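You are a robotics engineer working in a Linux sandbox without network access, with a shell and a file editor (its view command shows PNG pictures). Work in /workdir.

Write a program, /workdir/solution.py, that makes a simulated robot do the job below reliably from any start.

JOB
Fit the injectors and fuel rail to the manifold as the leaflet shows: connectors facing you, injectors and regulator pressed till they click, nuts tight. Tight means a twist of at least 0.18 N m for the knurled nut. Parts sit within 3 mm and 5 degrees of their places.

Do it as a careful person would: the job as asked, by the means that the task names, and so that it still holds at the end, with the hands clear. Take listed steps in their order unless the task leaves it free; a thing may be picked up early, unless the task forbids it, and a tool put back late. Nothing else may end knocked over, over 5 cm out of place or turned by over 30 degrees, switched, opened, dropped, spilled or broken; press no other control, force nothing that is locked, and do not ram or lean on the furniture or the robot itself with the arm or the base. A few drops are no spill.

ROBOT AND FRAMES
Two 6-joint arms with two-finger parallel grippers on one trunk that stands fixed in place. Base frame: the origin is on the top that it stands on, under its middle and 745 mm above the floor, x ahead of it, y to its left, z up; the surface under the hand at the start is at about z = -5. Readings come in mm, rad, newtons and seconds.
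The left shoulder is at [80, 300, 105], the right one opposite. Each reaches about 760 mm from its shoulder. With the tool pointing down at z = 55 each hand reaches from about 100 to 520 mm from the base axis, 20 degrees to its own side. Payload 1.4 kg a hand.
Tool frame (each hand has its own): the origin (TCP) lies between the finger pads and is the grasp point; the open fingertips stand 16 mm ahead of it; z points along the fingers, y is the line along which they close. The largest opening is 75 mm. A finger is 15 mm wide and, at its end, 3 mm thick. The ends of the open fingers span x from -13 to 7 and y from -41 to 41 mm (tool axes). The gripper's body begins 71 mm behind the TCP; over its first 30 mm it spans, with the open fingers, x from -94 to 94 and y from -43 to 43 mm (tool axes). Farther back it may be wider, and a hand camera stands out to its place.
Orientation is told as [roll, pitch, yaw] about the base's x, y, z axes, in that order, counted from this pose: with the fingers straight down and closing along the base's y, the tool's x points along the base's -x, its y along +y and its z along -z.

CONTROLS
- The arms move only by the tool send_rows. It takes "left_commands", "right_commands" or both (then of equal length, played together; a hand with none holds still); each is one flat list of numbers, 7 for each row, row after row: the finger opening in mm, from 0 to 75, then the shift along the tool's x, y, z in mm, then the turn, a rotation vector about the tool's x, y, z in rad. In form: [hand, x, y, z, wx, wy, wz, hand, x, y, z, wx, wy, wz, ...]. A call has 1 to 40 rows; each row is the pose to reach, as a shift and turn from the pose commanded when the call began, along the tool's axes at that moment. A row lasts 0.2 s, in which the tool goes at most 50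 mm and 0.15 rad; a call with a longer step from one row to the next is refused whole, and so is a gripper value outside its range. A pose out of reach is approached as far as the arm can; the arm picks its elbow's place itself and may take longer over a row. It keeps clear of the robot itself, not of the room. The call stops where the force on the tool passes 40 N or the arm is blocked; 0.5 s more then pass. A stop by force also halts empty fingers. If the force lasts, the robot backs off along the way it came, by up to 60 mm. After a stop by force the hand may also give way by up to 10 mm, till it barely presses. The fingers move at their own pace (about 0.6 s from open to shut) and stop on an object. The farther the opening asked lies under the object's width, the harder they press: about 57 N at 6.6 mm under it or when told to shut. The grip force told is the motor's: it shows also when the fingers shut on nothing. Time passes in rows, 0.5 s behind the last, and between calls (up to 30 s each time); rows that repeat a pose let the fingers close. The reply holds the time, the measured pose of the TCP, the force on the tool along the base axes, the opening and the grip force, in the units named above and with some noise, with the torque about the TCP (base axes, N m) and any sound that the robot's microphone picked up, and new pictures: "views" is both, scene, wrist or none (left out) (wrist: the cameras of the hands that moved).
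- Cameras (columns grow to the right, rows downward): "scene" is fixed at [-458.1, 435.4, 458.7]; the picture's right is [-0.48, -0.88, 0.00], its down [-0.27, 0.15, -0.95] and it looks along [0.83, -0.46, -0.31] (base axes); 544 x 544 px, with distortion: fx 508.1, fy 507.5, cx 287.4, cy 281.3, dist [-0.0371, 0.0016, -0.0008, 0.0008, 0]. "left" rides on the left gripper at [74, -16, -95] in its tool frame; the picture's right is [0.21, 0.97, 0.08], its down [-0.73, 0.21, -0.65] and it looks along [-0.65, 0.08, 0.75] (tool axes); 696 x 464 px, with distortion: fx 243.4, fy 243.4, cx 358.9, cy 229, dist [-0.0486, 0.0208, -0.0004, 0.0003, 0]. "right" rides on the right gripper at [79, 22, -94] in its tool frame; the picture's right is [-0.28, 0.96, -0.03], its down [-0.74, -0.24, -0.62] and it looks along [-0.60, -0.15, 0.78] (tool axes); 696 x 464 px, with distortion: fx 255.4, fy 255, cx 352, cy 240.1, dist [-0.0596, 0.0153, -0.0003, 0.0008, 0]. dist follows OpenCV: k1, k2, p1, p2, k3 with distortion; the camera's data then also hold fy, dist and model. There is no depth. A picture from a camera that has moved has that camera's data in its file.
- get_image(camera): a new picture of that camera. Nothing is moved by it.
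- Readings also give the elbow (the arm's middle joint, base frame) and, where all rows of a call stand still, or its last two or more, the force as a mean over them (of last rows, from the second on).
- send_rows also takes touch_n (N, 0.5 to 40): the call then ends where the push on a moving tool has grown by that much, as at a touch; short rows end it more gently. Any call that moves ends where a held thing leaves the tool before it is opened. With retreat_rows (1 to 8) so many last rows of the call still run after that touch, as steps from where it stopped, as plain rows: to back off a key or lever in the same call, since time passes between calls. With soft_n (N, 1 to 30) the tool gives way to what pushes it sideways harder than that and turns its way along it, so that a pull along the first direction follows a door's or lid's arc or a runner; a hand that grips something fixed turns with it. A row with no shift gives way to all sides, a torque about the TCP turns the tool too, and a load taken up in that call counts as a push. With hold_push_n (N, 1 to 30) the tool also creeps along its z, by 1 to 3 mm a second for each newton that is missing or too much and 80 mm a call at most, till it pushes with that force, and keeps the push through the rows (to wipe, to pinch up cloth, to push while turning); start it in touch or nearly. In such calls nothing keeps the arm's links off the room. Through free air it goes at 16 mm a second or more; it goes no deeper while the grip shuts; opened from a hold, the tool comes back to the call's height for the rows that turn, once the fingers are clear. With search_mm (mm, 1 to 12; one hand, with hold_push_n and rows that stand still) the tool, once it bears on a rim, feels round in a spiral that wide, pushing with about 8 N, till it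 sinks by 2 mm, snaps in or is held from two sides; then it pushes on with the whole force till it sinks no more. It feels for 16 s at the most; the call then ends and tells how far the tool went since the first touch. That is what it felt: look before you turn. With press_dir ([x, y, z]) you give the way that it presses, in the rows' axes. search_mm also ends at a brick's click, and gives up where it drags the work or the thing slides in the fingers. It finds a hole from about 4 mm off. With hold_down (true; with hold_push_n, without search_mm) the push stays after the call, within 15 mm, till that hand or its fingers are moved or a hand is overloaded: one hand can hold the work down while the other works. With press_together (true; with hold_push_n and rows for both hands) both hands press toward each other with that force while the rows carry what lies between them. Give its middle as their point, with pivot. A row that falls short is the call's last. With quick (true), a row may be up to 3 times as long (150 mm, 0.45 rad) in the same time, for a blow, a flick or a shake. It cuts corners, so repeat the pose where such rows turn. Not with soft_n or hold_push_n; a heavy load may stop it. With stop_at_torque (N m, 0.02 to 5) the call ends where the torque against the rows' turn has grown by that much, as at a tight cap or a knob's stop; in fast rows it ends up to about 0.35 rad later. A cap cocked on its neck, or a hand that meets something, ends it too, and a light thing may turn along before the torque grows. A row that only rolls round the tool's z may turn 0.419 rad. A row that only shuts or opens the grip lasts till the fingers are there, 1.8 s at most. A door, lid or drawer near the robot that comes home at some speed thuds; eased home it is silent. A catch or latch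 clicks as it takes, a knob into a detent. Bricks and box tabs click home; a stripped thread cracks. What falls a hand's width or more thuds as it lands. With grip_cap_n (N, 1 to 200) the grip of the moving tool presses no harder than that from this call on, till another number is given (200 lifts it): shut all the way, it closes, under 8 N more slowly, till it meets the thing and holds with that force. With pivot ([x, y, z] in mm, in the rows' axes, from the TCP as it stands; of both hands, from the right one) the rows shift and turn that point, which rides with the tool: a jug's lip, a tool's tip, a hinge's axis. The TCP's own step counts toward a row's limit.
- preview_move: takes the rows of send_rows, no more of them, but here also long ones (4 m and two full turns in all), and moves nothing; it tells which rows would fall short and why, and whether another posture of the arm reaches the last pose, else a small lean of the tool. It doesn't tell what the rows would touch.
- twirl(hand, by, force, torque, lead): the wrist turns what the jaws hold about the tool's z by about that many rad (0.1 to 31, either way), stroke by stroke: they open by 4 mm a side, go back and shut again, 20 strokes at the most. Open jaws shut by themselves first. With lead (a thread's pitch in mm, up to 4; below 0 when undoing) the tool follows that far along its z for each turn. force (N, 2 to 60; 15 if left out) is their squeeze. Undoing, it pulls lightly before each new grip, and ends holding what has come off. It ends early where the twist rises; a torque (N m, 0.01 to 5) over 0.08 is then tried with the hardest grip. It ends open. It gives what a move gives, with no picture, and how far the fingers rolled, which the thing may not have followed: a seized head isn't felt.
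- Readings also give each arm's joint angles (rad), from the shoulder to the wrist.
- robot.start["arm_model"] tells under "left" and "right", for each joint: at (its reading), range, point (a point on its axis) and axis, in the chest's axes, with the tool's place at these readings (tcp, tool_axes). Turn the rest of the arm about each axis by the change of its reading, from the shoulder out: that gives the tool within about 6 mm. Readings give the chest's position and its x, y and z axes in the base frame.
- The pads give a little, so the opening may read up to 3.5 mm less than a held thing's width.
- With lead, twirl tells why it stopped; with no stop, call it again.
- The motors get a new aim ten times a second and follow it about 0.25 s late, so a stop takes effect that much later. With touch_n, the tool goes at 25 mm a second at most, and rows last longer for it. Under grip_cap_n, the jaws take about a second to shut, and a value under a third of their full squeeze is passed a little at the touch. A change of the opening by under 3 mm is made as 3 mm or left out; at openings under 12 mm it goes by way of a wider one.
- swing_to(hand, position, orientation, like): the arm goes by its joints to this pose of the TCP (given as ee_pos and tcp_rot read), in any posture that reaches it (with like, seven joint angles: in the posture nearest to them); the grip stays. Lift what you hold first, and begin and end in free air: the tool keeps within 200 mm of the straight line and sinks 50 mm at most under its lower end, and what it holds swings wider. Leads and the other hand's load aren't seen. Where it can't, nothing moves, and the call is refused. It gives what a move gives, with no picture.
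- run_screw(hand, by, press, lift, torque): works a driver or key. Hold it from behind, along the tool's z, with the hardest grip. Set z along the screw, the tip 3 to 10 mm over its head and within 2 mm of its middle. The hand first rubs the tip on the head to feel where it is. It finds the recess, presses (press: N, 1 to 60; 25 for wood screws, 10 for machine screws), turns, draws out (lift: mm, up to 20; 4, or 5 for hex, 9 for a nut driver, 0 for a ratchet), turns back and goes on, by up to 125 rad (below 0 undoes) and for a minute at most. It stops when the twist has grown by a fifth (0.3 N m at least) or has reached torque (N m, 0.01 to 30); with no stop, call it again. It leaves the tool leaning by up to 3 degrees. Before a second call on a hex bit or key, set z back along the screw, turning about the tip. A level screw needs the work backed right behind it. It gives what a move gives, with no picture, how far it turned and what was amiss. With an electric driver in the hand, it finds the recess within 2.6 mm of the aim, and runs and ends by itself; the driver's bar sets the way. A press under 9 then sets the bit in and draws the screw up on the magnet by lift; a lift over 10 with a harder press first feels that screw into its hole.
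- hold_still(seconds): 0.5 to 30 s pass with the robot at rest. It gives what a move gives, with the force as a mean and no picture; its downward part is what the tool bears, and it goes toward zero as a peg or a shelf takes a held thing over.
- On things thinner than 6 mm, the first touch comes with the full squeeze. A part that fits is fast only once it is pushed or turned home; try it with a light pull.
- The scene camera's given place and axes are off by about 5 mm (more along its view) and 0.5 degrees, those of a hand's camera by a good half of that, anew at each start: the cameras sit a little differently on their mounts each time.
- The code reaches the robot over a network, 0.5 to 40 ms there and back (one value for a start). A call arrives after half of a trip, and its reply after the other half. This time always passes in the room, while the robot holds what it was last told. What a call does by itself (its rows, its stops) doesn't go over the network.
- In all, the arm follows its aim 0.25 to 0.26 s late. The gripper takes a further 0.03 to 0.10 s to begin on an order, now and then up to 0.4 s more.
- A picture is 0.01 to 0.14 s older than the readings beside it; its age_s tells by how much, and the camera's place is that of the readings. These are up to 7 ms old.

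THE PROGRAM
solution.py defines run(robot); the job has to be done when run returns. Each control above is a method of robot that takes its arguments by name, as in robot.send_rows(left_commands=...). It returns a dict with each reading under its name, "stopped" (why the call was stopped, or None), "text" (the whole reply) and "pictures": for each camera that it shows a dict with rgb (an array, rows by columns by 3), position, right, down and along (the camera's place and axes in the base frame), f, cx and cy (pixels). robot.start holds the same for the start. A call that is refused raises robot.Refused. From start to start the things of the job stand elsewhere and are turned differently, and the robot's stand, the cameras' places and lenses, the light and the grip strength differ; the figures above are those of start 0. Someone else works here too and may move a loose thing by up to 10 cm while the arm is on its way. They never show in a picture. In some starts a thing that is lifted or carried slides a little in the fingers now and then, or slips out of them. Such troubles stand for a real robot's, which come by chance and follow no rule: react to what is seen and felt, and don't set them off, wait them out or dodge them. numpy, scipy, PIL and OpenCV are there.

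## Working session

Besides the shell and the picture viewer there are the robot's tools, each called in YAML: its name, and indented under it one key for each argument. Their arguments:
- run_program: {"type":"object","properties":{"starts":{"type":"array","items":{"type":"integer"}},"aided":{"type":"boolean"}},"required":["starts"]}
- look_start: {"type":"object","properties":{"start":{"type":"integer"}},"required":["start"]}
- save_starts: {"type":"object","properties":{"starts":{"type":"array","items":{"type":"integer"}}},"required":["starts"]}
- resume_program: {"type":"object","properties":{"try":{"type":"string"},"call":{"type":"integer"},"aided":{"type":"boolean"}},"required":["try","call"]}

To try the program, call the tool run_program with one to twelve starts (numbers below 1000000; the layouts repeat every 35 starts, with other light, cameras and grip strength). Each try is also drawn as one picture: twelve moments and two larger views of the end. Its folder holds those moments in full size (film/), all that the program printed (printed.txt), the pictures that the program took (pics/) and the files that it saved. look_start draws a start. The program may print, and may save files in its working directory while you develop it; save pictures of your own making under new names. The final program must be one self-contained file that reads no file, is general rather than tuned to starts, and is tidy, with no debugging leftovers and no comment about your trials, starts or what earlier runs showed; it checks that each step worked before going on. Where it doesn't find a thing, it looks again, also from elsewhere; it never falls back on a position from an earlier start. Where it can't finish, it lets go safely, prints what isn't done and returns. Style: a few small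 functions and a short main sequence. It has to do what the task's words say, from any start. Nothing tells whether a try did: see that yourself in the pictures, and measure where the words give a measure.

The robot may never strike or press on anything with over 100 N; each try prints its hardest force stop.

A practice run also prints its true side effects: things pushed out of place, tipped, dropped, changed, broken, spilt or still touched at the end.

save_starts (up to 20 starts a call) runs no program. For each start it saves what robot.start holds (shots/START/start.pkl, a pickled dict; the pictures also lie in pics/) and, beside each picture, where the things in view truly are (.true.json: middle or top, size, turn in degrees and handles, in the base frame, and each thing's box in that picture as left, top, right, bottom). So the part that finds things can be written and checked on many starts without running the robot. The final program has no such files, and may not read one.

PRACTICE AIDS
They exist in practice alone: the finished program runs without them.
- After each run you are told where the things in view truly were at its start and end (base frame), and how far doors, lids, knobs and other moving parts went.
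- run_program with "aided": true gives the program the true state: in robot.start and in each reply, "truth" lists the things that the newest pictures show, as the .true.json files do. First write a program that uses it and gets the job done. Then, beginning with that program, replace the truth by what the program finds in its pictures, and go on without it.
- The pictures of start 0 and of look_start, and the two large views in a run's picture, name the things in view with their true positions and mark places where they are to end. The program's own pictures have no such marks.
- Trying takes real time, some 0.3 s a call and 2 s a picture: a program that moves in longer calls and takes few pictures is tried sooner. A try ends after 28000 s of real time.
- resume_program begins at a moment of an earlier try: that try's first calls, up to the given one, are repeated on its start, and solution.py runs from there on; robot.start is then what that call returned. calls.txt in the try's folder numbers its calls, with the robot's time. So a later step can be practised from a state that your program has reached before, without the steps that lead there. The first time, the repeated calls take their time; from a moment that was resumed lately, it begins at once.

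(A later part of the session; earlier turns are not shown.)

```bash
cd /workdir && cat src/j_bench.py src/c_arm.py
```

```text
# ---------------------------------------------------------------- what stands where

class Thing:
    def __init__(self, kind, t):
        self.kind, self.pose, self.mishaps = kind, t, 0
        self.fitted = self.fast = self.hemmed = False
        if kind.name in ("seal", "spacer") and t[2, 2] < 0:
            self.pose = t @ pose(kind.skin.max(0) * Z, DOWN)

    @property
    def shape(self):
        return self.kind.shape.moved(self.pose)

    @property
    def middle(self):
        return apply(self.pose, [self.kind.middle])[0]


def align(picture, shape, t, screens, swing):
    """Corrects a picture's pose, and for now its arm's, by where it shows a shape whose pose is known."""
    arm, doubt = picture.arm, picture.arm.doubt(picture.motors)
    twists = leeway(t, 1.5 + doubt, swing, picture.tool[:3, 3])
    seen, support, _ = fit(shape, t, [picture], twists, screens, 60 + int(60 * doubt), 12 + 3 * doubt)
    log('    register', arm.name, '%.2f' % support, twist_between(picture.tool, t @ inverse(seen) @ picture.tool) * [1, 1, 1, 1e3, 1e3, 1e3], 'doubt %.1f' % doubt)  # DBG
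    if support > 0.25:
        arm.trim = t @ inverse(seen) @ arm.trim
        picture.locate()
    return picture


class Bench:
    """The arms, and all that is known of the things round them."""

    def __init__(self, arms):
        self.arms, self.things, self.latest = arms, [], None
        for arm in arms:
            lift_clear(arm)
        for variety in 0, 0.08, 0.12:
            pictures = survey(arms, variety)
            points = calibrate(arms, pictures)
            self.manifold, support, self.scale = find_manifold(pictures)
            log('manifold', support, self.scale)  # DBG
            if support > 0.36 - variety:
                break
        else:
            raise Mishap("the manifold was not found")
        balance_colours(arms, pictures, self.manifold, self.scale)
        self.kinds, self.block = make_kinds(self.scale), MANIFOLD.moved(scale=self.scale)
        self.fixed = [self.block.moved(self.manifold), find_leaflet(points, self.manifold), find_neighbours(pictures), TRUNK]
        self.take_stock(pictures)
        for p in pictures: keep(p, 'cal')  # DBG
        if len(self.things) < sum(kind.count for kind in self.kinds.values()):
            self.search()

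    def site(self, at, z):
        """The pose at a place of the manifold's drawing."""
        return self.manifold @ pose(self.scale * np.array([*at, z]))

    def other(self, arm):
        return self.arms[arm is self.arms[0]]

    def screens(self, *but):
        held = [arm.part for arm in self.arms]
        return self.fixed + [thing.shape for thing in self.things if thing not in [*but, *held]]

    def solid(self, arm, *but):
        """All that an arm has to keep clear of."""
        return sum(self.screens(*but), arm_shape(self.other(arm), self.other(arm).joints))

    def take_stock(self, pictures, near=None):
        """Looks for the things that are missing: first for clear sightings, then for fainter and tumbled ones."""
        for least, tumbled in [(0.8, False), (0.8, True), (0.68, False), (0.68, True)] + [(0.6, False), (0.6, True)] * (near is None):
            for kind in self.kinds.values():
                known = [thing.pose for thing in self.things if thing.kind is kind]
                if not known and kind.name == "rail":
                    t, support = (find_toppled_rail if tumbled else find_rail)(kind, pictures, self.scale, self.screens())
                    self.things += [Thing(kind, t)] if support > least * kind.support else []
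                elif len(known) < kind.count:
                    self.things += [Thing(kind, t) for t in sightings(kind, pictures, self.screens(), known, least, tumbled, near)]
        tint_layer.cache_clear()
        log('stock', *[f'{t.kind.name}{t.middle.round()}' for t in self.things])  # DBG

    def travel(self, arm, goal, opening=None):
        """Takes an arm and its load to a posture, round whatever is in the way."""
        arm.trim, arm.bias = np.eye(4), arm.bias * bool(arm.part)
        arm.recall_aim()
        load = apply(arm.grip, arm.part.kind.shape.skin(7)) if arm.part else np.zeros((0, 3))
        postures = route(arm, goal, arm.width, self.solid(arm), load)
        log('  travel', arm.name, len(postures), goal)  # DBG
        arm.glide(arm.motors_for(postures) + arm.bias, speed=30 if arm.part else 40, rest=1)
        if opening and abs(opening - arm.width) > 2:
            arm.play([arm.aim], opening)

    def park(self, arm):
        """Takes an arm out of the way; if the other one bars that and is empty, it goes first."""
        for mover in (arm, self.other(arm), arm):
            if norm((arm.aim - PARK) * LEVERS) > 30 and not mover.part:
                with contextlib.suppress(Mishap):
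                    self.travel(mover, mover.true_joints(PARK, 0))

    def approach(self, arm, tool, lift, opening=None):
        """Takes a hand to so far above a pose."""
        self.park(self.other(arm))
        self.latest = arm, arm.joints_for(tool)
        self.travel(arm, arm.joints_for(arm.within_reach(shifted(tool, lift * Z))), opening)

    def view(self, arms, points, thing=None, other_eyes=()):
        """Has the arms in turn take pictures of the points, each from another side; of a thing's, with the manifold in view."""
        pictures, landmarks = [], apply(self.manifold, self.scale * np.c_[PORTS + STUDS, [0] * 6]) if thing else points
        for arm in arms:
            goal = viewpoint(arm, points, landmarks, self.solid(arm), self.solid(arm, thing), [*other_eyes, *(p.eye for p in pictures)])
            with contextlib.suppress(Mishap):
                self.travel(arm, goal, 1)
                pictures.append(arm.look())
        return pictures

    def register(self, picture):
        """Aligns a picture by the manifold."""
        other = self.other(picture.arm)
        rails = [thing for thing in self.things if thing.fitted and thing.kind.name == "rail"]
        shape = sum((rail.kind.shape.moved(pose(RAIL_HEIGHT * self.scale * Z)) for rail in rails), self.block)
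        screens = self.screens(*rails)[len(self.fixed):] + [arm_shape(other, other.joints)]
        return align(picture, shape, self.manifold, screens, 0.005)

    def refit(self, thing, pictures, shift=2.0, tumbled=False):
        """Brings a thing's pose up to date, and tells whether the pictures show it near there."""
        screens = self.screens(thing)
        t, support, _ = fit(thing.kind.shape, thing.pose, pictures, thing.kind.leeway(thing.pose, shift, tumbled), screens, 40, 12)
        worth, t = right_way_round(thing.kind, t, support, pictures, screens, tumbled)
        log('    refit', thing.kind.name, '%.2f %.2f' % (support, worth), twist_between(thing.pose, t) * [1, 1, 1, 57, 57, 57])  # DBG
        snap('refit', thing.kind, t, pictures, screens)  # DBG
        if worth > 0.45:
            thing.pose = t
        return worth > 0.45

    def search(self, near=None):
        """Looks from above for things that are missing: round a place, or all over the bench."""
        everywhere, pictures = [[x, y, 0] for y in range(490, -500, -140) for x in range(150, 600, 140)], []
        for spot in everywhere if near is None else near * [1, 1, 0] + np.vstack([0 * Z, 110 * circle(7)]):
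            arm = self.arms[int((spot if near is None else near)[1] < 0)]
            self.park(self.other(arm))
            pictures += self.view([arm], spot + 150 * circle(12), other_eyes=spot + circle(3))
        pickle.dump((near, [pack(p) for p in pictures]), open('s/%04d_search.pkl' % CALLS[0], 'wb'))  # DBG
        if pictures:
            self.take_stock(pictures, near)

    def loose(self, name):
        """The things of a kind that are not fitted yet; if none is known, the whole bench is searched."""
        for _ in range(3):
            things = [thing for thing in self.things if thing.kind.name == name and not thing.fitted]
            if things:
                return things
            self.search()
        raise Mishap(f"no {name} was found")

    def find_again(self, thing):
        count = len(self.things)
        self.things.remove(thing)
        self.search(thing.middle)
        if len(self.things) < count:
            self.search()
        for found in self.things[count - 1:]:
            if found.kind is thing.kind and norm(found.middle - thing.middle) < 10:
                found.mishaps, found.fast, found.hemmed = thing.mishaps, thing.fast, thing.hemmed


# ---------------------------------------------------------------- arms and cameras

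STIFFNESS = np.array([80.0, 80, 80, 10, 10, 10])
FRICTION_LAG, LAG_PER_LOAD = np.array([4, 6, 6, 5, 5, 4.5]) / 1000, np.repeat([0.00065, 0.002], 3)
SLACK = np.array([0, 0, 0, 1.2, 1.5, 0]) / 1000
# Joint offsets, play, flex, and twists of the camera's mount and the arm's foot: usual values and how much they vary.
USUAL_ERRORS = np.r_[[0] * 6, np.array([-3, -0.8, -0.5, -0.6, -0.5, -1.3, 0, 1, 0.5, 4, 10, 0]) / 1000, [0] * 12]
ERROR_SPREAD = np.r_[[0.015] * 3, [0.06] * 3, [0.001] * 6, np.array([0, 0.5, 1, 2, 4, 0]) / 1000, [3] * 3, [0.005] * 3,
                     [2] * 3, 0.002, 0.002, 0]


class Mishap(Exception):
    """A step went wrong, and may be tried again."""


class Moved(Mishap):
    """A thing is not where it was."""


class Hemmed(Mishap):
    """A thing lies where no hand can take it."""


def read_tool(reply, name):
    return pose(reply[name + "_ee_pos"], Rotation.from_euler("xyz", reply[name + "_tcp_rot"]).as_matrix() @ DOWN)


def read_camera(shot):
    u, _, v = np.linalg.svd(np.array([shot["right"], shot["down"], shot["along"]], float).T)
    return pose(shot["position"], u @ v)


class Picture:
    """A hand camera's picture, with the state of the arm that took it."""

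    def __init__(self, arm, shot):
        self.arm, self.rgb, self.opening = arm, shot["rgb"], arm.width
        self.lens = np.array([[shot["f"], 0, shot["cx"]], [0, shot.get("fy", shot["f"]), shot["cy"]], [0, 0, 1]])
        self.distortion = np.array(shot.get("dist", np.zeros(5)), float)
        self.motors = arm.backward(read_camera(shot) @ inverse(arm.told_mount))
        self.lag = arm.aim - self.motors
        self.locate()

    def locate(self):
        self.joints = self.arm.true_joints(self.motors, self.lag)
        self.tool = self.arm.tool_at(self.joints)
        self.pose = self.tool @ self.arm.mount

    @property
    def eye(self):
        return self.pose[:3, 3]

    def project(self, points):
        local = (points - self.eye) @ self.pose[:3, :3]
        x, y = np.moveaxis(np.clip(local[..., :2] / np.maximum(local[..., 2:], 1), -4, 4), -1, 0)
        k1, k2, p1, p2, k3 = self.distortion
        r = np.minimum(x * x + y * y, 3.8)
        gain = 1 + r * (k1 + r * (k2 + r * k3))
        bent = [x * gain + 2 * p1 * x * y + p2 * (r + 2 * x * x), y * gain + p1 * (r + 2 * y * y) + 2 * p2 * x * y]
        return np.stack(bent, -1) * self.lens.diagonal()[:2] + self.lens[:2, 2]

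    def sights(self, pixels):
        """Directions of pixels in the camera's axes."""
        flat = cv2.undistortPointsIter(np.asarray(pixels, float).reshape(-1, 1, 2), self.lens, self.distortion,
                                       None, None, (cv2.TERM_CRITERIA_COUNT, 12, 0))[:, 0]
        return np.c_[flat, np.ones(len(flat))]

    def rays(self, pixels):
        return unit(self.sights(pixels) @ self.pose[:3, :3].T)

    @property
    @functools.lru_cache(maxsize=8)
    def lab(self):
        return cv2.GaussianBlur(cv2.cvtColor(self.rgb.astype(np.float32) / 255, cv2.COLOR_RGB2Lab), (0, 0), 0.5)

    def sample(self, pixels):
        flat = pixels.reshape(len(pixels), -1, 2).astype(np.float32)
        return cv2.remap(self.lab, flat, None, cv2.INTER_CUBIC, borderMode=cv2.BORDER_REPLICATE).reshape(*pixels.shape[:-1], 3)

    def unhidden(self):
        """1 where the picture shows something other than its own hand."""
        mask = np.zeros(self.rgb.shape[:2], np.uint8)
        mask[5:-5, 5:-5] = 1
        for corners in fingers(round(self.opening)).solids + PALM.solids[:1]:
            cv2.fillConvexPoly(mask, cv2.convexHull(self.project(apply(self.tool, corners)).astype(np.int32)), 0)
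        return cv2.erode(mask, np.ones((5, 5)))

    def read(self, layer, points):
        """A layer's values where the points show, and zero where they lie outside the picture."""
        pixels = np.where(((points - self.eye) @ self.pose[:3, 2] > 15)[..., None], self.project(points), -9)
        flat = pixels.reshape(len(pixels), -1, 2).astype(np.float32)
        return cv2.remap(layer, flat, None, cv2.INTER_LINEAR).reshape(points.shape[:-1] + layer.shape[2:])

    def shows(self, points):
        """Which points lie in the picture and not behind its own hand."""
        pixels = self.project(points)
        height, width = self.rgb.shape[:2]
        inside = (pixels > 4).all(-1) & (pixels < [width - 5, height - 5]).all(-1) & ((points - self.eye) @ self.pose[:3, 2] > 15)
        local = apply(inverse(self.tool), np.vstack([self.eye, points[inside]]))
        inside[inside] = ~(fingers(round(self.opening)) + PALM).hides(local[0], local[1:], slack=-1.5)
        return inside


class Arm(Chain):
    """An arm that is driven in true joint angles, which differ from its motors' by self.errors."""

    def __init__(self, robot, name):
        super().__init__(robot.start, name)
        self.robot, self.name = robot, name
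        self.opening, self.part, self.grip, self.first_grip, self.shunned = 75.0, None, None, None, []
        self.told_mount = inverse(read_tool(robot.start, name)) @ read_camera(robot.start["pictures"][name])
        self.hear(robot.start)
        self.home, self.aim, self.bias = self.motors, self.motors, np.zeros(6)
        self.assume(USUAL_ERRORS)

    def assume(self, errors):
        self.errors, self.mount = errors, nudge(self.told_mount, errors[18:24])
        self.foot, self.trim = nudge(pose(self.base), errors[24:]) @ pose(-self.base), np.eye(4)
        self.zeroing = np.r_[(self.forward(self.home) - self.forward(self.home + errors[:6]))[:3, 3], 0, 0, 0]

    def hear(self, reply):
        """Takes the motors' angles from the coarse joint readings and the finer reading of the tool's place."""
        q = np.array(reply[self.name + "_joint angles"])[JOINTS]
        tool, weights = self.forward(q), np.repeat([0.0055, 1], 3)
        slopes = self.jacobian(q, tool[:3, 3]) * weights[:, None]
        misses = twist_between(tool, read_tool(reply, self.name)) * weights
        self.reply, self.motors = reply, q + np.linalg.solve(slopes.T @ slopes + np.eye(6), slopes.T @ misses)

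    @property
    def joints(self):
        return self.true_joints(self.motors, self.aim - self.motors)

    @property
    def tool(self):
        return self.tool_at(self.joints)

    @property
    def held(self):
        return self.tool @ self.grip

    @property
    def width(self):
        return self.reply[self.name + "_gripper_width"]

    def true_joints(self, motors, lag):
        play, flex = self.errors[6:18].reshape(2, 6)
        weight = self.weight(motors)
        return motors + self.offsets(motors) + play * np.tanh(lag / 0.002) + flex * weight + SLACK * np.tanh(weight / 0.05)

    def offsets(self, motors):
        """The joints' offsets, with the shift that makes the tool's place read true in the home posture."""
        shift = np.linalg.inv(self.jacobian(motors, Z) + 1e-9 * np.eye(6)) @ self.zeroing
        return self.errors[:6] + shift / np.maximum(abs(shift).max(-1, keepdims=True) / 0.14, 1)

    def doubt(self, motors):
        """How many mm the tool may be off where the arm is stretched so far that this shift falls short."""
        return norm((self.jacobian(motors, Z) @ (self.offsets(motors) - self.errors[:6])[..., None])[..., 0] - self.zeroing) / 2

    def motors_for(self, q):
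        motors = q
        for _ in range(5):
            motors = motors + q - self.true_joints(motors, 0)
        return motors

    def tool_at(self, q):
        return self.trim @ self.foot @ self.forward(q)

    def joints_for(self, tool):
        return self.backward(inverse(self.trim @ self.foot) @ tool)

    def margin(self, q):
        """Distance to the nearest joint limit; negative where q is out of reach."""
        q = q - self.offsets(q)
        return np.nan_to_num(np.minimum(q - self.limits[:, 0], self.limits[:, 1] - q).min(-1), nan=-1)

    def within_reach(self, tool):
        """A tool pose, leant outward as far as the wrist needs it."""
        tools = tool @ pose(axes=about(Y, np.linspace(0, -0.5, 26)))
        return tools[np.argmax(self.margin(self.joints_for(tools)) > 0.02)]

    def heard_click(self):
        return any(sound in self.reply["text"] for sound in ("snap", "click"))

    def look(self):
        return Picture(self, self.robot.get_image(camera=self.name)["pictures"][self.name])

    def play(self, aims, opening=None, **options):
        """Sends motor angles, one set a row, with more rows between those that lie too far apart."""
        self.opening = self.opening if opening is None else float(np.clip(opening, 0, 75))
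        if np.isnan(aims).any():
            raise Mishap("a pose is out of reach")
        aims = np.vstack([self.aim, np.clip(aims, self.limits[:, 0] + 0.004, self.limits[:, 1] - 0.004)])
        counts = 1 + (spacing(self.forward(aims)) / 44).astype(int)
        aims = np.vstack([np.linspace(a, b, count + 1)[1:] for a, b, count in zip(aims, aims[1:], counts)])
        for first in range(0, len(aims), 40):
            chunk = aims[first:first + 40]
            steps = inverse(self.forward(self.aim)) @ self.forward(chunk)
            rows = np.c_[np.full(len(chunk), self.opening), steps[:, :3, 3], rotvec(steps[:, :3, :3])]
            try:
                self.hear(self.robot.send_rows(**{self.name + "_commands": rows.ravel().tolist()}, **options))
            except self.robot.Refused as refusal:
                raise Mishap(f"the {self.name} arm refused a move") from refusal
            self.aim = chunk[-1]
            self.check()

    def check(self):
        if self.reply["stopped"] or "short" in self.reply["text"]:
            self.aim = self.motors
            raise Mishap(f"the {self.name} arm stopped: {self.reply['stopped'] or 'a row fell short'}")
        if self.part and self.width < 1.5:
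            raise Mishap(f"the {self.name} hand has lost its part")

    def glide(self, aims, speed=35.0, rest=0, **options):
        """Moves through motor angles at so many mm a row, easing in and out."""
        corners = np.vstack([self.aim, aims])
        dense = np.vstack([np.linspace(a, b, 12, endpoint=False) for a, b in itertools.pairwise(corners)] + [corners[-1]])
        way = np.r_[0, np.cumsum(spacing(self.forward(dense)) + 1e-6)]
        count = int(way[-1] / speed + 1.9)
        pace = np.minimum(1, np.minimum(np.arange(count) + 0.6, count - np.arange(count) - 0.5) / 1.3)
        marks = np.cumsum(pace) / pace.sum() * way[-1]
        rows = np.stack([np.interp(np.r_[marks, [way[-1]] * rest], way, column) for column in dense.T], 1)
        self.play(rows, **options)

    def lean(self, force, point):
        """How far the aim has to lie beyond the motors for a point on the tool to push with a force."""
        return force @ self.jacobian(self.joints, point)[:3] / STIFFNESS / 1000

    def trace(self, *tools, speed=12.0, lean=0.0, **options):
        """Moves straight through tool poses at so many mm a row, leading each joint by its friction."""
        rows = [self.tool]
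        for tool in tools:
            count = int(spacing(np.array([rows[-1], tool]))[0] / speed) + 1
            rows += list(nudge(rows[-1], np.linspace(0, twist_between(rows[-1], tool), count + 1)[1:]))
        wanted = self.motors_for(self.joints_for(np.array(rows)))
        lag = FRICTION_LAG + LAG_PER_LOAD * abs(self.weight(wanted[1:])) - self.errors[6:12]
        lead = lag * np.tanh((np.diff(wanted, axis=0) * (len(rows) - 1) / 0.0012) ** 3)
        self.play(wanted[1:] + lead + self.bias + np.linspace(0, lean + np.zeros(6), len(rows))[1:], **options)

    def learn(self, tool, rate):
        """Shifts later aims by a share of what the arm is off a pose."""
        self.bias = np.clip(self.bias + rate * np.nan_to_num(self.joints_for(tool) - self.joints), -0.04, 0.04)

    def settle(self, tool, tolerance=1.0, point=(0, 0, 12), tries=4, speed=12.0):
        """In free air, brings a point of the tool to within the tolerance of where a pose puts it."""
        for _ in range(tries):
            self.trace(tool, speed=speed)
            miss = apply(self.tool, [point])[0] - apply(tool, [point])[0]
            if norm(miss) < tolerance:
                break
            self.learn(tool, 0.5)
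        log('    settle', self.name, _ + 1, miss, self.bias * 1000)  # DBG
        return norm(miss)

    def rise(self, height):
        """Goes straight up by so much, or as far as the arm can."""
        tools = shifted(self.tool, np.linspace(0, height, 9)[1:, None] * Z)
        tools = tools[self.margin(self.joints_for(tools)) > 0]
        if len(tools):
            self.trace(tools[-1], speed=10)

    def set_jaws(self, opening, force=200):
        """The jaws shake the joints loose, so the aim is first brought back to where the arm is."""
        self.play([self.motors + self.bias])
        self.play([self.aim], opening, grip_cap_n=force)

    def recall_aim(self):
        """In free air, tells the robot the aim outright, as rows only tell changes and their errors add up."""
        t = self.forward(self.aim)
        turn = Rotation.from_matrix(t[:3, :3] @ DOWN).as_euler("xyz")
        with contextlib.suppress(self.robot.Refused):
            self.hear(self.robot.swing_to(hand=self.name, position=t[:3, 3].tolist(), orientation=turn.tolist(),
                                          like=self.reply[self.name + "_joint angles"]))
            self.check()
```

```bash
cd /workdir && cat src/h_find.py src/f_models.py
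```

```text
# ---------------------------------------------------------------- finding things

def bench_grid(z, step=2.0, near=None):
    """Points at height z over the whole bench, or round one place."""
    x, y = ((44, 740), (-640, 640)) if near is None else near[:2, None] + [-190, 191]
    return np.stack(np.meshgrid(np.arange(*x, step), np.arange(*y, step), [z], indexing="ij"), -1)[:, :, 0]


def plan_view(pictures, layer, points, steep=3):
    """The mean of a layer of the pictures at the points; views from close above count most."""
    total, weights = 0, 1e-9
    for picture in pictures:
        away = norm(points - picture.eye)
        weight = picture.read(picture.unhidden, points) * np.maximum((picture.eye[2] - points[..., 2]) / away, 0.05) ** steep * (250 / away) ** 2
        total, weights = total + weight * picture.read(layer(picture), points), weights + weight
    return (total / (weights + 0.01)).astype(np.float32)


def summits(values, points, count, apart=5):
    """The points at which the values have their highest local maxima."""
    tops = np.argwhere(values >= cv2.dilate(values, np.ones((2 * apart + 1,) * 2)))
    tops = tops[np.argsort(-values[tuple(tops.T)])[:count]]
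    return points[tuple(tops.T)]


def best_views(pictures, t, points, count, screens=()):
    """The pictures that show most of the points (in t's frame) from nearest."""
    points, merits = apply(t, points), []
    for picture in pictures:
        shown = picture.shows(points)
        for screen in screens:
            shown &= ~screen.hides(picture.eye, points)
        merits.append((shown / np.maximum(norm(points - picture.eye), 150)).sum())
    return [pictures[k] for k in np.argsort(merits)[::-1][:count] if merits[k] > 0]


def holes(pictures, z, count):
    """The places at height z that look most like dark holes in something light."""
    grid = bench_grid(z)
    light = plan_view(pictures, lambda picture: picture.lab[..., 0].copy(), grid)
    depth = cv2.GaussianBlur(cv2.morphologyEx(light, cv2.MORPH_CLOSE, np.ones((1, 9))), (0, 0), 0.8)
    depth = np.minimum(depth, cv2.GaussianBlur(cv2.morphologyEx(light, cv2.MORPH_CLOSE, np.ones((9, 1))), (0, 0), 0.8))
    return summits(depth - cv2.GaussianBlur(light, (0, 0), 0.8), grid, count)


def facing(left, right, z):
    """An upright pose midway between two points, with y toward the first."""
    y = unit(left - right)
    return pose([*(left + right)[:2] / 2, z], np.c_[np.cross(y, Z), y, Z])


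def find_manifold(pictures):
    """The manifold's pose and the scale of all parts."""
    spots, guesses = holes(pictures, BLOCK_HEIGHT - 2, 40), []
    for left, right in itertools.permutations(spots, 2):
        for i, j in itertools.combinations(range(4), 2):
            scale = norm(left - right) / (PORTS[i][1] - PORTS[j][1])
            if abs(scale - 1) < 0.13 and unit(left - right)[1] > 0.3:
                t = facing(left, right, scale * BLOCK_HEIGHT) @ pose([0, -scale * (PORTS[i][1] + PORTS[j][1]) / 2, 0])
                miss = norm(apply(t, np.c_[PORTS, [0] * 4] * scale)[:, None, :2] - spots[:, :2]).min(1)
                guesses.append((np.minimum(miss, 6).sum(), t, scale))
    found = []
    for _, t, scale in sorted(guesses, key=lambda guess: guess[0]):
        if len(found) < 25 and all(abs(t - other).max() > 5 and support < 0.39 for other, support, _ in found):
            views = best_views(pictures, t, np.c_[PORTS, [0] * 4], 8)
            twists = np.c_[leeway(t, [2, 2, 1.5], [0.002, 0.002, 0.015]), [0, 0, 0, 0, 0, 0, 0.015]]
            t, support, growth = fit(MANIFOLD.moved(scale=scale), t, views, twists, tries=40)
            found.append((t, support, scale * growth))
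    return max(found, key=lambda one: one[1], default=(None, 0, 1))


def balance_colours(arms, pictures, manifold, scale):
    """Sets each camera's gains so that the block's top looks a middle grey."""
    spots = apply(manifold, scale * np.array([[x, y, 0] for x in (-15, 5, 33) for y in (-140, -100, -55, 0, 55, 100, 140)]))
    for arm in arms:
        seen = [p.read(p.rgb, spots[p.shows(spots) & (unit(p.eye - spots)[:, 2] > 0.5)].reshape(1, -1, 3))[0]
                for p in pictures if p.arm is arm and (p.shows(spots) & (unit(p.eye - spots)[:, 2] > 0.5)).any()]
        arm.gains = np.float32(155 / np.median(np.vstack(seen), axis=0))


def robust_fit(terms, values, scales):
    """Linear coefficients that heed the values less the farther they lie off, and how much each was heeded."""
    trust = np.ones(len(values))
    for scale in np.geomspace(*scales, 20):
        coefficients = np.linalg.lstsq(terms * trust[:, None], values * trust, rcond=None)[0]
        trust = 1 / (1 + ((values - terms @ coefficients) / scale) ** 2)
    return coefficients, trust


def find_leaflet(points, manifold):
    """The easel behind the manifold, from the points seen on its face."""
    frame = pose(manifold[:3, 3] * [1, 1, 0], manifold[:3, :3])
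    points = apply(inverse(frame), points)
    points = points[(abs(points - [260, 0, 190]) < [160, 450, 140]).all(1)]
    if len(points) < 40:
        return Shape()
    face, trust = robust_fit(np.c_[points[:, 1:], np.ones(len(points))], points[:, 0], (30, 2))
    sides = np.percentile(points[trust > 0.5, 1], [0.3, 99.7]) + [-28, 28]
    return hull(*[[face @ [y, z, 1] + behind, y, z] for y in sides for z, behind in ((0, -6), (0, 215), (295, -6), (295, 40))]).moved(frame)


def find_neighbours(pictures):
    """Walls a little beyond the bench's sides, where other things stand."""
    def blueness(picture):
        rgb = np.log(cv2.blur(picture.rgb * picture.arm.gains, (5, 5)) + 8)
        return rgb[..., 2] - rgb[..., 0]

    grid = bench_grid(0, 6.0)[15:]
    blue = plan_view(pictures, blueness, grid)
    bench = cv2.morphologyEx(np.uint8(blue > 0.45 * np.median(blue[:30, 40:-40])), cv2.MORPH_OPEN, np.ones((5, 5)))
    rows, walls = bench.any(1), Shape()
    for side in (-1, 1):
        ends = np.where(bench, side * grid[..., 1], 0).max(1)[rows]
        (slope, y), _ = robust_fit(np.c_[grid[rows, 0, 0], np.ones(len(ends))], ends, (60, 6))
        walls += hull(*[[x, side * (slope * x + y + out), z] for x in (140, 900) for out in (12, 400) for z in (0, 295)])
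    return walls


def ramp(values, low, high):
    return np.clip((values - low) / (high - low), 0, 1)


@functools.lru_cache(maxsize=100)
def tint_layer(picture, tint):
    """How well each pixel has the tint, on a logarithmic scale."""
    rgb = cv2.GaussianBlur(picture.rgb * picture.arm.gains / 255, (0, 0), 0.8)
    light, red, yellow = cv2.split(cv2.cvtColor(np.minimum(rgb, 1), cv2.COLOR_RGB2Lab))
    blue = (rgb[..., 2] - rgb[..., 0]) / (rgb[..., 2] + rgb[..., 0] + 0.04)
    if tint == "green":
        share = ramp((rgb[..., 1] - rgb[..., ::2].max(-1)) / (rgb[..., 1] + 0.12), 0.07, 0.16)
    elif tint == "plain":
        share = ramp(blue, 0.15, 0.08)
    elif tint == "dark":
        share = ramp(rgb[..., 2] / np.median(rgb[..., 2][picture.unhidden > 0]), 0.9, 0.6) * (0.4 + 0.6 * ramp(blue, 0.2, 0.12))
    else:
        share = ramp(yellow + red / 2, 4, 14) * ramp(red, -18, -10)
        share = np.maximum(share, ramp(picture.lab[..., 0], 85, 95)) if tint == "brass" else share
    return np.uint8(100 * np.log1p(11.5 * share) + 0.5)


def tint_at(pictures, tint, points, steep=0):
    """From 0 to 1: whether all the pictures show the tint at the points."""
    return np.expm1(plan_view(pictures, lambda picture: tint_layer(picture, tint), points, steep) / 100) / 11.5


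class Kind:
    """A kind of thing: its shape, the tint of some of its solids, and the ways in which it rests on the bench."""

    def __init__(self, name, count, shape, tint, support, tilts, tinted=slice(None), round_=False, lookalikes=()):
        self.name, self.count, self.shape, self.tint, self.support, self.round = name, count, shape, tint, support, round_
        self.skin, self.lookalikes = shape.skin(2.5), lookalikes
        self.radius = norm(self.skin - (self.skin.min(0) + self.skin.max(0)) / 2).max()
        self.coloured = Shape(shape.solids[tinted])
        spots = np.random.default_rng(0).uniform(self.skin.min(0) - 8, self.skin.max(0) + 8, (4000, 3))
        depth = self.coloured.distance(spots)
        self.inside, self.outside = spots[depth < -1][:40], spots[(depth > 3) & (depth < 7)][:40]
        self.middle, self.outmost = spots[depth < 0].mean(0), spots[np.argsort(norm(spots[:, :2]) * (depth < -1.5))[-12:]]
        self.girth = norm((self.inside - self.middle)[:, :2]).mean()
        self.rests = self.resting(tilts)

    def resting(self, tilts):
        """Poses in which the thing, turned by each rotation vector, touches the bench."""
        return [pose([0, 0, -(self.skin @ axes[2]).min()], axes) for axes in spin(np.reshape(tilts, (-1, 3)))]

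    def leeway(self, t, shift, tumbled):
        """Twists by which a resting or tumbled thing may be off a guess."""
        swing, middle = min(0.06, 1.6 / self.radius) * shift, apply(t, [self.middle])[0]
        twists = leeway(t, [shift, shift, shift if tumbled else 1], [swing if tumbled else 0.015] * 2 + [swing], middle)
        return np.c_[twists, leeway(t, 0, [0, 0, 0.08 * shift], axes=t[:3, :3])] if self.name == "injector" else twists

    def likeness(self, poses, pictures):
        """How well the tint fills the thing at each pose, less how far it spills over."""
        share = tint_at(pictures, self.tint, apply(poses, np.vstack([self.inside, self.outside])))
        return share[:, :len(self.inside)].mean(1) - 0.8 * share[:, len(self.inside):].mean(1)


def make_kinds(scale):
    upright, lying = [0, 0, 0], [np.pi / 2, 0, 0]
    stands = [Kind(name, 1, box(-np.array(size) * scale / 2, np.array(size) * scale / 2), "warm", 0.6, [upright, lying])
              for name, size in STAND_SIZES.items()]
    kinds = [Kind("rail", 1, RAIL.moved(scale=scale), None, 0.42, [upright, [0, -np.pi / 2, 0], [-0.2, 2.48, 0], [-3.09, 0, 0]]),
             Kind("seal", 4, SEAL.moved(scale=scale), "green", 0.6, upright, round_=True),
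             *stands,
             Kind("injector", 4, INJECTOR.moved(scale=scale), "warm", 0.42, [lying, np.negative(lying)], slice(2, None),
                  lookalikes=pose(axes=about(Z, np.radians(np.arange(20, 360, 20))))),
             Kind("regulator", 1, REGULATOR.moved(scale=scale), "brass", 0.33, [1.82, 0, 0], slice(1, None), round_=True),
             Kind("nut", 2, NUT.moved(scale=scale), "brass", 0.58, upright, slice(1), round_=True,
                  lookalikes=[pose(15 * scale * Z, DOWN)]),
             Kind("spacer", 2, SPACER.moved(scale=scale), "dark", 0.45, upright, round_=True)]
    return {kind.name: kind for kind in kinds}


def guess_poses(kind, spot, pictures, tumbled, rng):
    """A few different poses near a spot that suit the tints in the pictures."""
    poses = pose(axes=about(Z, rng.uniform(-np.pi, np.pi, 900))) @ np.array(kind.rests)[rng.integers(len(kind.rests), size=900)]
    free = np.array([1, 1, 0, 0, 0, 1.0])
    if tumbled:
        standing = about(Z, rng.uniform(-np.pi, np.pi, 150))
        poses, free = pose(axes=np.vstack([Rotation.random(2500, random_state=rng).as_matrix(), standing, DOWN @ standing])), np.ones(6)
    middles = poses @ pose(kind.middle)
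    middles[:, :3, 3] += (spot + rng.normal(size=(len(poses), 3)) * (1 + kind.radius / 10) - middles[:, :3, 3]) * free[:3]
    likeness, chosen = kind.likeness(middles @ pose(-kind.middle), pictures), []
    for k in np.argsort(-likeness)[:600 if kind.round else 200]:
        turns = [middles[k, :3, :3].T @ other[:3, :3] for other in chosen]
        if len(chosen) < (12 if tumbled or kind.round else 5) and all(turn[2, 2] < 0.92 if kind.round else np.trace(turn) < 2.7 for turn in turns):
            chosen.append(middles[k])
    middles = np.array(chosen)
    for size in (1, 0.7, 0.5, 0.3):
        twists = rng.normal(size=(50, len(middles), 6)) * np.repeat([4, 0 if kind.round else min(0.25, 6 / kind.radius)], 3) * free * size
        twists[0] = 0
        tried = nudge(middles, twists)
        likeness = kind.likeness((tried @ pose(-kind.middle)).reshape(-1, 4, 4), pictures).reshape(50, -1)
        middles = tried[likeness.argmax(0), np.arange(len(middles))]
    return (middles @ pose(-kind.middle))[likeness.max(0) > max(0.7 * likeness.max(), 0.3)]


def tinted_spots(kind, pictures, solid, tumbled, near):
    """Places outside the known things where the kind's tint stands out, the likeliest first."""
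    levels = {tuple(np.percentile(apply(rest, kind.inside)[:, 2], [20, 50, 80]).round()) for rest in kind.rests}
    spots, size = [], kind.radius / 2 if tumbled else kind.girth
    for heights in [(z - 6, z + 6) for z in range(10, 115, 13)] if tumbled else levels:
        grid = bench_grid(np.mean(heights), 4.0, near)
        share = np.prod([tint_at(pictures, kind.tint, grid * [1, 1, 0] + z * Z, steep=2) for z in heights], axis=0)
        gaps = solid.gap(grid, kind.radius + 9)
        share = np.float32(share ** (1 / len(heights)) * (gaps > 5))
        share = cv2.GaussianBlur(share, (0, 0), size / 7) - 0.6 * cv2.GaussianBlur(share, (0, 0), size / 2.5)
        if tumbled and heights[0] > 10:
            share *= 0.6 * np.sqrt(ramp(np.minimum(gaps, grid[..., 2]), kind.radius + 9, 13))
        spots += list(summits(share, np.dstack([grid, share]), 40, 3))
    spots.sort(key=lambda spot: -spot[3])
    return [spot[:3] for k, spot in enumerate(spots)
            if spot[3] > max(0.04, 0.2 * spots[0][3]) and all(norm(spot - other) > 9 for other in spots[:k])]


def merit(kind, t, support, pictures):
    """About 1 for a true sighting, and under 0.6 for a false one."""
    return support / kind.support * (min(1, kind.likeness(t[None], pictures)[0] / 0.55) if kind.tint else 1)


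def room_under(kind, t, solid):
    """How far a thing at a pose is from touching the bench or the solid; negative where it lies in them."""
    points = apply(t, kind.skin)
    return min(points[:, 2].min(), solid.gap(points, 10).min())


def right_way_round(kind, t, support, pictures, screens, tumbled):
    """Of a fitted pose and those that look much like it, the best. Returns its merit and the pose."""
    fits = [(t, 1.06 * support)] + [fit(kind.shape, t @ other, pictures, kind.leeway(t @ other, 2, tumbled), screens, 24, 8)[:2]
                                    for other in kind.lookalikes]
    if len(fits) > 1:
        spots, solid, errors = apply(t @ kind.lookalikes, kind.outmost).reshape(-1, 3), sum(screens, Shape()), []
        for picture in pictures:
            shown = picture.shows(spots) & ~solid.hides(picture.eye, spots)
            covered = [kind.coloured.moved(t).hides(picture.eye, 2 * spots - picture.eye) for t, _ in fits]
            errors.append((abs(tint_at([picture], kind.tint, spots[None]) - covered) * shown).mean(1))
        marks = [support - 0.12 * ramp(room_under(kind, t, solid), -2, -5) for t, support in fits]
        t, support = fits[np.argmax(marks - 0.7 * np.mean(errors, axis=0))]
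    return merit(kind, t, support, pictures), t


def sighting(kind, spot, pictures, screens, tumbled, rng):
    """The merit and the pose of the best fit near a spot that neither floats nor lies in or behind something else."""
    solid, fits = sum(screens, Shape()), [(0, None, 0)]
    for _ in range(3):
        for t in guess_poses(kind, spot, pictures, tumbled, rng):
            t, support, _ = fit(kind.shape, t, pictures, kind.leeway(t, 2.5, tumbled), screens, 24, 6)
            if -5 < room_under(kind, t, solid) < 5 and len(best_views(pictures, t, [kind.middle], 2, screens)) == 2:
                fits.append((merit(kind, t, support, pictures), t, support))
        worth, t, support = max(fits, key=lambda one: one[0])
        if not 0.3 < worth < 0.9:
            break
        spot = apply(t, [kind.middle])[0]
    if worth > 0.45:
        worth, t = right_way_round(kind, t, support, pictures, screens, tumbled)
        singly = [merit(kind, *fit(kind.shape, t, [p], leeway(t, 1.2, 0), screens, 16, 5)[:2], [p]) for p in pictures]
        log('     joint', kind.name, apply(t, [kind.middle])[0].round(), '%.2f %.2f' % (worth, np.median(singly)))  # DBG
        worth = max(worth, 0.8 * np.median(singly))
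    return worth, t


def sightings(kind, pictures, screens, known, least, tumbled, near):
    """Poses of the things of a kind, beyond the known ones, that have the least merit."""
    found, rng, tried = [], np.random.default_rng(int(100 * least)), 0
    for spot in tinted_spots(kind, pictures, sum(screens, Shape()), tumbled, near):
        twins = sum((kind.shape.moved(t) for t in known + found), Shape())
        if len(known + found) == kind.count or tried == (12 if tumbled else 20):
            break
        views = [p for p in pictures if not (tumbled and twins.hides(p.eye, 3 * spot[None] - 2 * p.eye)[0])]
        views = best_views(views, pose(spot), 12 * circle(4), 7, screens)
        if twins.gap(spot, 6) > 5 and len(views) > 1:
            worth, t = sighting(kind, spot, views, screens + [twins], tumbled, rng)
            tried += 1
            if worth > least and twins.gap(apply(t, [kind.middle])[0], 7) > 6:
                found.append(t)
    return found


def find_rail(kind, pictures, scale, screens):
    """The pose of the standing rail, by the holes in its lugs, and its support."""
    spots, found = holes(pictures, 10.5 * scale, 40), [(None, 0)]
    for left, right in itertools.permutations(spots, 2):
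        if abs(norm(left - right) - 152 * scale) < 4:
            t = facing(left, right, 0) @ pose([-26 * scale, 0, 0])
            views = best_views(pictures, t, np.c_[PORTS, [30] * 4], 6, screens)
            t, support, _ = fit(kind.shape, t, views, leeway(t, [2, 2, 2], [0.01, 0.04, 0.015]), screens, tries=24)
            found.append((t, support * (room_under(kind, t, screens[0]) > -6)))
    return max(found, key=lambda one: one[1])


def find_toppled_rail(kind, pictures, scale, screens):
    """The pose of the rail, lying in any way, by the longest straight streak on the bench, and its support."""
    grid, patch, streaks, found = bench_grid(14), bench_grid(0, near=np.zeros(3)) / scale, [], []
    plain = np.float32(tint_at(pictures, "plain", grid, 2) * (sum(screens, Shape()).gap(grid, 6) > 5))
    for way in circle(360)[:180]:
        across, along = abs(patch @ np.cross(Z, way)), abs(patch @ way)
        match = cv2.filter2D(plain, -1, 1.6 * (along < 156) * (across < 9) - 0.6 * (along < 175) * (across < 20))
        streaks.append((match.max(), grid.reshape(-1, 3)[match.argmax()], way))
    _, spot, way = max(streaks, key=lambda streak: streak[0])
    for end, rest in itertools.product((way, -way), kind.rests):
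        t = facing(spot + end, spot - end, 0) @ shifted(rest, apply(rest, [[0, -12 * scale, 22]])[0] * [-1, -1, 0])
        views = best_views(pictures, t, np.c_[PORTS, [23] * 4], 6, screens)
        for shift in 4, 1.5:
            twists = leeway(t, shift, [0.012, 0.03 * shift, 0.012], apply(t, [kind.middle])[0], t[:3, :3])
            t, support, _ = fit(kind.shape, t, views, twists, screens, 120, 6 + 2 * shift)
        found.append((t, support))
    return max(found, key=lambda one: one[1])


# The gripper in its tool frame: the finger on the +y side when shut, and the body.
FINGER = (hull([7, 0, 16], [-5, 0, 16], [7, 3, 16], [-5, 3, 16], [7, 0, -66], [7, 27, -66], [-60, 0, -46],
               [-60, 13, -46], [-60, 0, -66], [-60, 19, -66])
          + hull([-60, 0, -46], [-60, 13, -46], [-96, 0, -61], [-96, 14, -61], [-96, 0, -73], [-96, 14, -73],
                 [7, 0, -73], [7, 27, -73], [7, 0, -66], [7, 27, -66]))
PALM = (box([-94, -43, -92], [0, 43, -66]) + rod(30, -195, -92, (-44, 0)) + box([-96, -16, -118], [-70, 16, -92]))

TRUNK = sum([box([20, y - 112, 0], [97, y + 112, 16]) + rod(35, 0, 65, (62, y)) + rod(46, 65, 150, (64, y)) for y in (-300, 300)],
            rod(58, 0, 70) + rod(28, 0, 150) + rod(40, 150, 900))


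@functools.lru_cache(maxsize=None)
def fingers(opening):
    finger = FINGER.moved(pose([0, opening / 2, 0]))
    return finger + finger.moved(np.diag([1.0, -1, 1, 1]))


# The parts at their usual size. Each stands on its origin as it will in the end, with x away from the robot.
PORTS, STUDS = [(0, 114), (0, 38), (0, -38), (0, -114)], [(26, 76), (26, -76)]
BLOCK_HEIGHT, STUD_TOP, RAIL_HEIGHT, SOCKET = 41.5, 96.8, 63.8, (0, -152)
ALONG_X = pose(axes=about(Y, np.pi / 2))
MANIFOLD = sum(
    [rod(15.4, 0, 4, at) + ring(10.4, 4, at) + rod(16, 42, 80, (16, at[1]), rims=(0, 0)).moved(ALONG_X) for at in PORTS]
    + [rod(9.9, 0, 4, at) + rod(3.8, 4, 75.3, at, rims=(0, 0)) + rod(3.9, 75.3, STUD_TOP, at) for at in STUDS]
    + [rod(6.2, -33, -29, (x, y), rims=(0, 1)) for x in (-39.3, 106.5) for y in (-159, 159)]
    + [box([-51, -170, -BLOCK_HEIGHT], [116, 170, -33], 8), beam(74, 110, -143, 143, -33, 2, 11)],
    box([-24, -150, -33], [42, 150, 0]))
SEAL = rod(10, 0, 9.6) + ring(5.2, 9.6)
SPACER = rod(9.4, 0, 65.5) + ring(5.2, 65.5)
NUT = rod(12.8, 4, 15) + ring(4.5, 15) + rod(9, 0, 4) + ring(4.5, 0)
INJECTOR = (rod(4.8, 0, 18.5) + rod(9.5, 18.5, 37) + rod(10, 37, 63.4) + rod(10, 63.4, 68.8, top=6, rims=(0, 0))
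            + rod(6, 68.8, 84, rims=(0, 0)) + ring(6, 78.5) + ring(6, 80.8) + rod(6, 84, 87.7, top=4.4, rims=(0, 1))
            + box([-23.6, -7.7, 46.4], [-6, 7.7, 58.4], 2.5) + Shape(creases=box([-23.8, -5.8, 48.1], [-20, 5.8, 56], 2.5).creases))
REGULATOR = (rod(5, 0, 11.7, rims=(1, 0)) + rod(5, 11.7, 15.6, top=18) + rod(18, 15.6, 25, rims=(0, 1)) + rod(20, 25, 29)
             + rod(15.7, 29, 45) + rod(15.7, 45, 48, top=7, rims=(0, 0)) + rod(2.5, 48, 58.4))
RAIL = sum(
    [rod(10.5, 0, 13.8, at) for at in PORTS]
    + [box([9, y - 14.2, 6], [40, y + 14.2, 10.5], 3) + ring(4.6, 10.5, (x, y)) for x, y in STUDS]
    + [rod(12, 32.3, 46.5, SOCKET) + ring(6.4, 46.5, SOCKET), line([-6, 139, 31.3], [6, 139, 31.3]),
       rod(3.5, 140, 162).moved(pose([0, 0, 23.4], about(X, -np.pi / 2)))],
    beam(-8.8, 8.8, -168.5, 140, 14.5, 32.3, 1.8))
STAND_SIZES = {"injector stand": (170, 40, 28), "regulator stand": (60, 60, 20)}
```

```bash
cd /workdir && cat lg; cat s1.py; ls runs/038_start15 runs/038_start15/s | head -60; A=185 N=40 W=220 ./lg 038_start15
```

```text
#!/bin/bash
grep -v 'None stops so far' runs/$1/out.txt | awk -v a=${A:-0} '$1+0>=a || $1+0==0' | grep -E "${2:-MISHAP|!!|Error|Mishap}" | sed -E "s/'//g; s/\.0\b//g; s/ +/ /g; s/\[ /[/g; s/,//g; s/\(the readings.*//; s/; the commanded.*//" | cut -c1-${W:-170} | head -n ${N:-30}
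from dev import *
import re
def case(run,c):
    near,L=pickle.load(open(f'runs/{run}/s/{c:04d}_search.pkl','rb'))
    S=[f for f in sorted(glob.glob(f'runs/{run}/s/*_state.pkl')) if int(os.path.basename(f)[:4])<c][-1];b=state(S);regain(b,run)
    n=near
    if near is None:
        for f in sorted(glob.glob(f'runs/{run}/s/*_search.pkl'))[::-1]:
            if int(os.path.basename(f)[:4])<c:
                n=pickle.load(open(f,'rb'))[0]
                if n is not None: break
    for a in b.arms:
        if a.part: a.part.pose=a.held;a.part=None
    th=min(b.things,key=lambda t:norm(t.middle-n));b.things.remove(th)
    P=[unpack(l,[a for a in b.arms if a.name==l['hand']][0]) for l in L]
    line=[l for l in open(f'runs/{run}/out.txt') if 'MISHAP' in l and int(l.split()[0])<c][-1]
    m=re.search(r"\(\[(.*?)\], 'tilt', (.*?), 'yaw', (.*?),",line);tr=(np.array(eval(m[1])),float(m[2]),float(m[3])) if m else None
    return b,th,near,P,tr
def cases():
    for f in sorted(glob.glob('runs/*/s/*_search.pkl')): yield f.split('/')[1],int(os.path.basename(f)[:4])
if __name__=='__main__':
    import dev
    C=[(sys.argv[1],int(c)) for c in sys.argv[2:]] if len(sys.argv)>2 else list(cases())[int(sys.argv[1])::2]
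    if len(sys.argv)==2: dev.OUT=open('/dev/null','w')
    for run,c in C:
        b,th,near,P,tr=case(run,c)
        if near is None and len(sys.argv)==2: continue
        n=len(b.things);t0=time.time();b.take_stock(P,near)
        print(run,c,th.kind.name,len(P),None if near is None else near.round(),'true',tr,'found',[(t.kind.name,t.middle.round(),round(57.3*np.arccos(min(1,t.pose[2,2]))),round(57.3*np.arctan2(t.pose[1,1],t.pose[0,1]))) for t in b.things[n:]],'%.0fs'%(time.time()-t0),flush=True)
runs/038_start15:
calls.txt
film
film.png
log.pkl
out.txt
pics
printed.txt
s
solution.py
truth.pkl

runs/038_start15/s:
0072_state.pkl
0076_refit.jpg
0076_refit.pkl
0091_sight.jpg
0091_sight.pkl
0091_state.pkl
0105_refit.jpg
0105_refit.pkl
0105_state.pkl
0111_refit.jpg
0111_refit.pkl
0126_sight.jpg
0126_sight.pkl
0126_state.pkl
0140_refit.jpg
0140_refit.pkl
0140_state.pkl
0146_refit.jpg
0146_refit.pkl
0165_sight.jpg
0165_sight.pkl
0165_state.pkl
0179_refit.jpg
0179_refit.pkl
0179_state.pkl
0185_refit.jpg
0185_refit.pkl
0196_state.pkl
0226_search.pkl
0325_search.pkl
0425_search.pkl
0525_search.pkl
0627_search.pkl
196 308 !! send_rows stopped in row 7 (left hand): the held thing left the tool
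196 308 MISHAP the left arm stopped: stopped in row 7 (left hand): the held thing left the tool
 raise Mishap(f"no {name} was found")
<run_path>.Mishap: no seal was found
```

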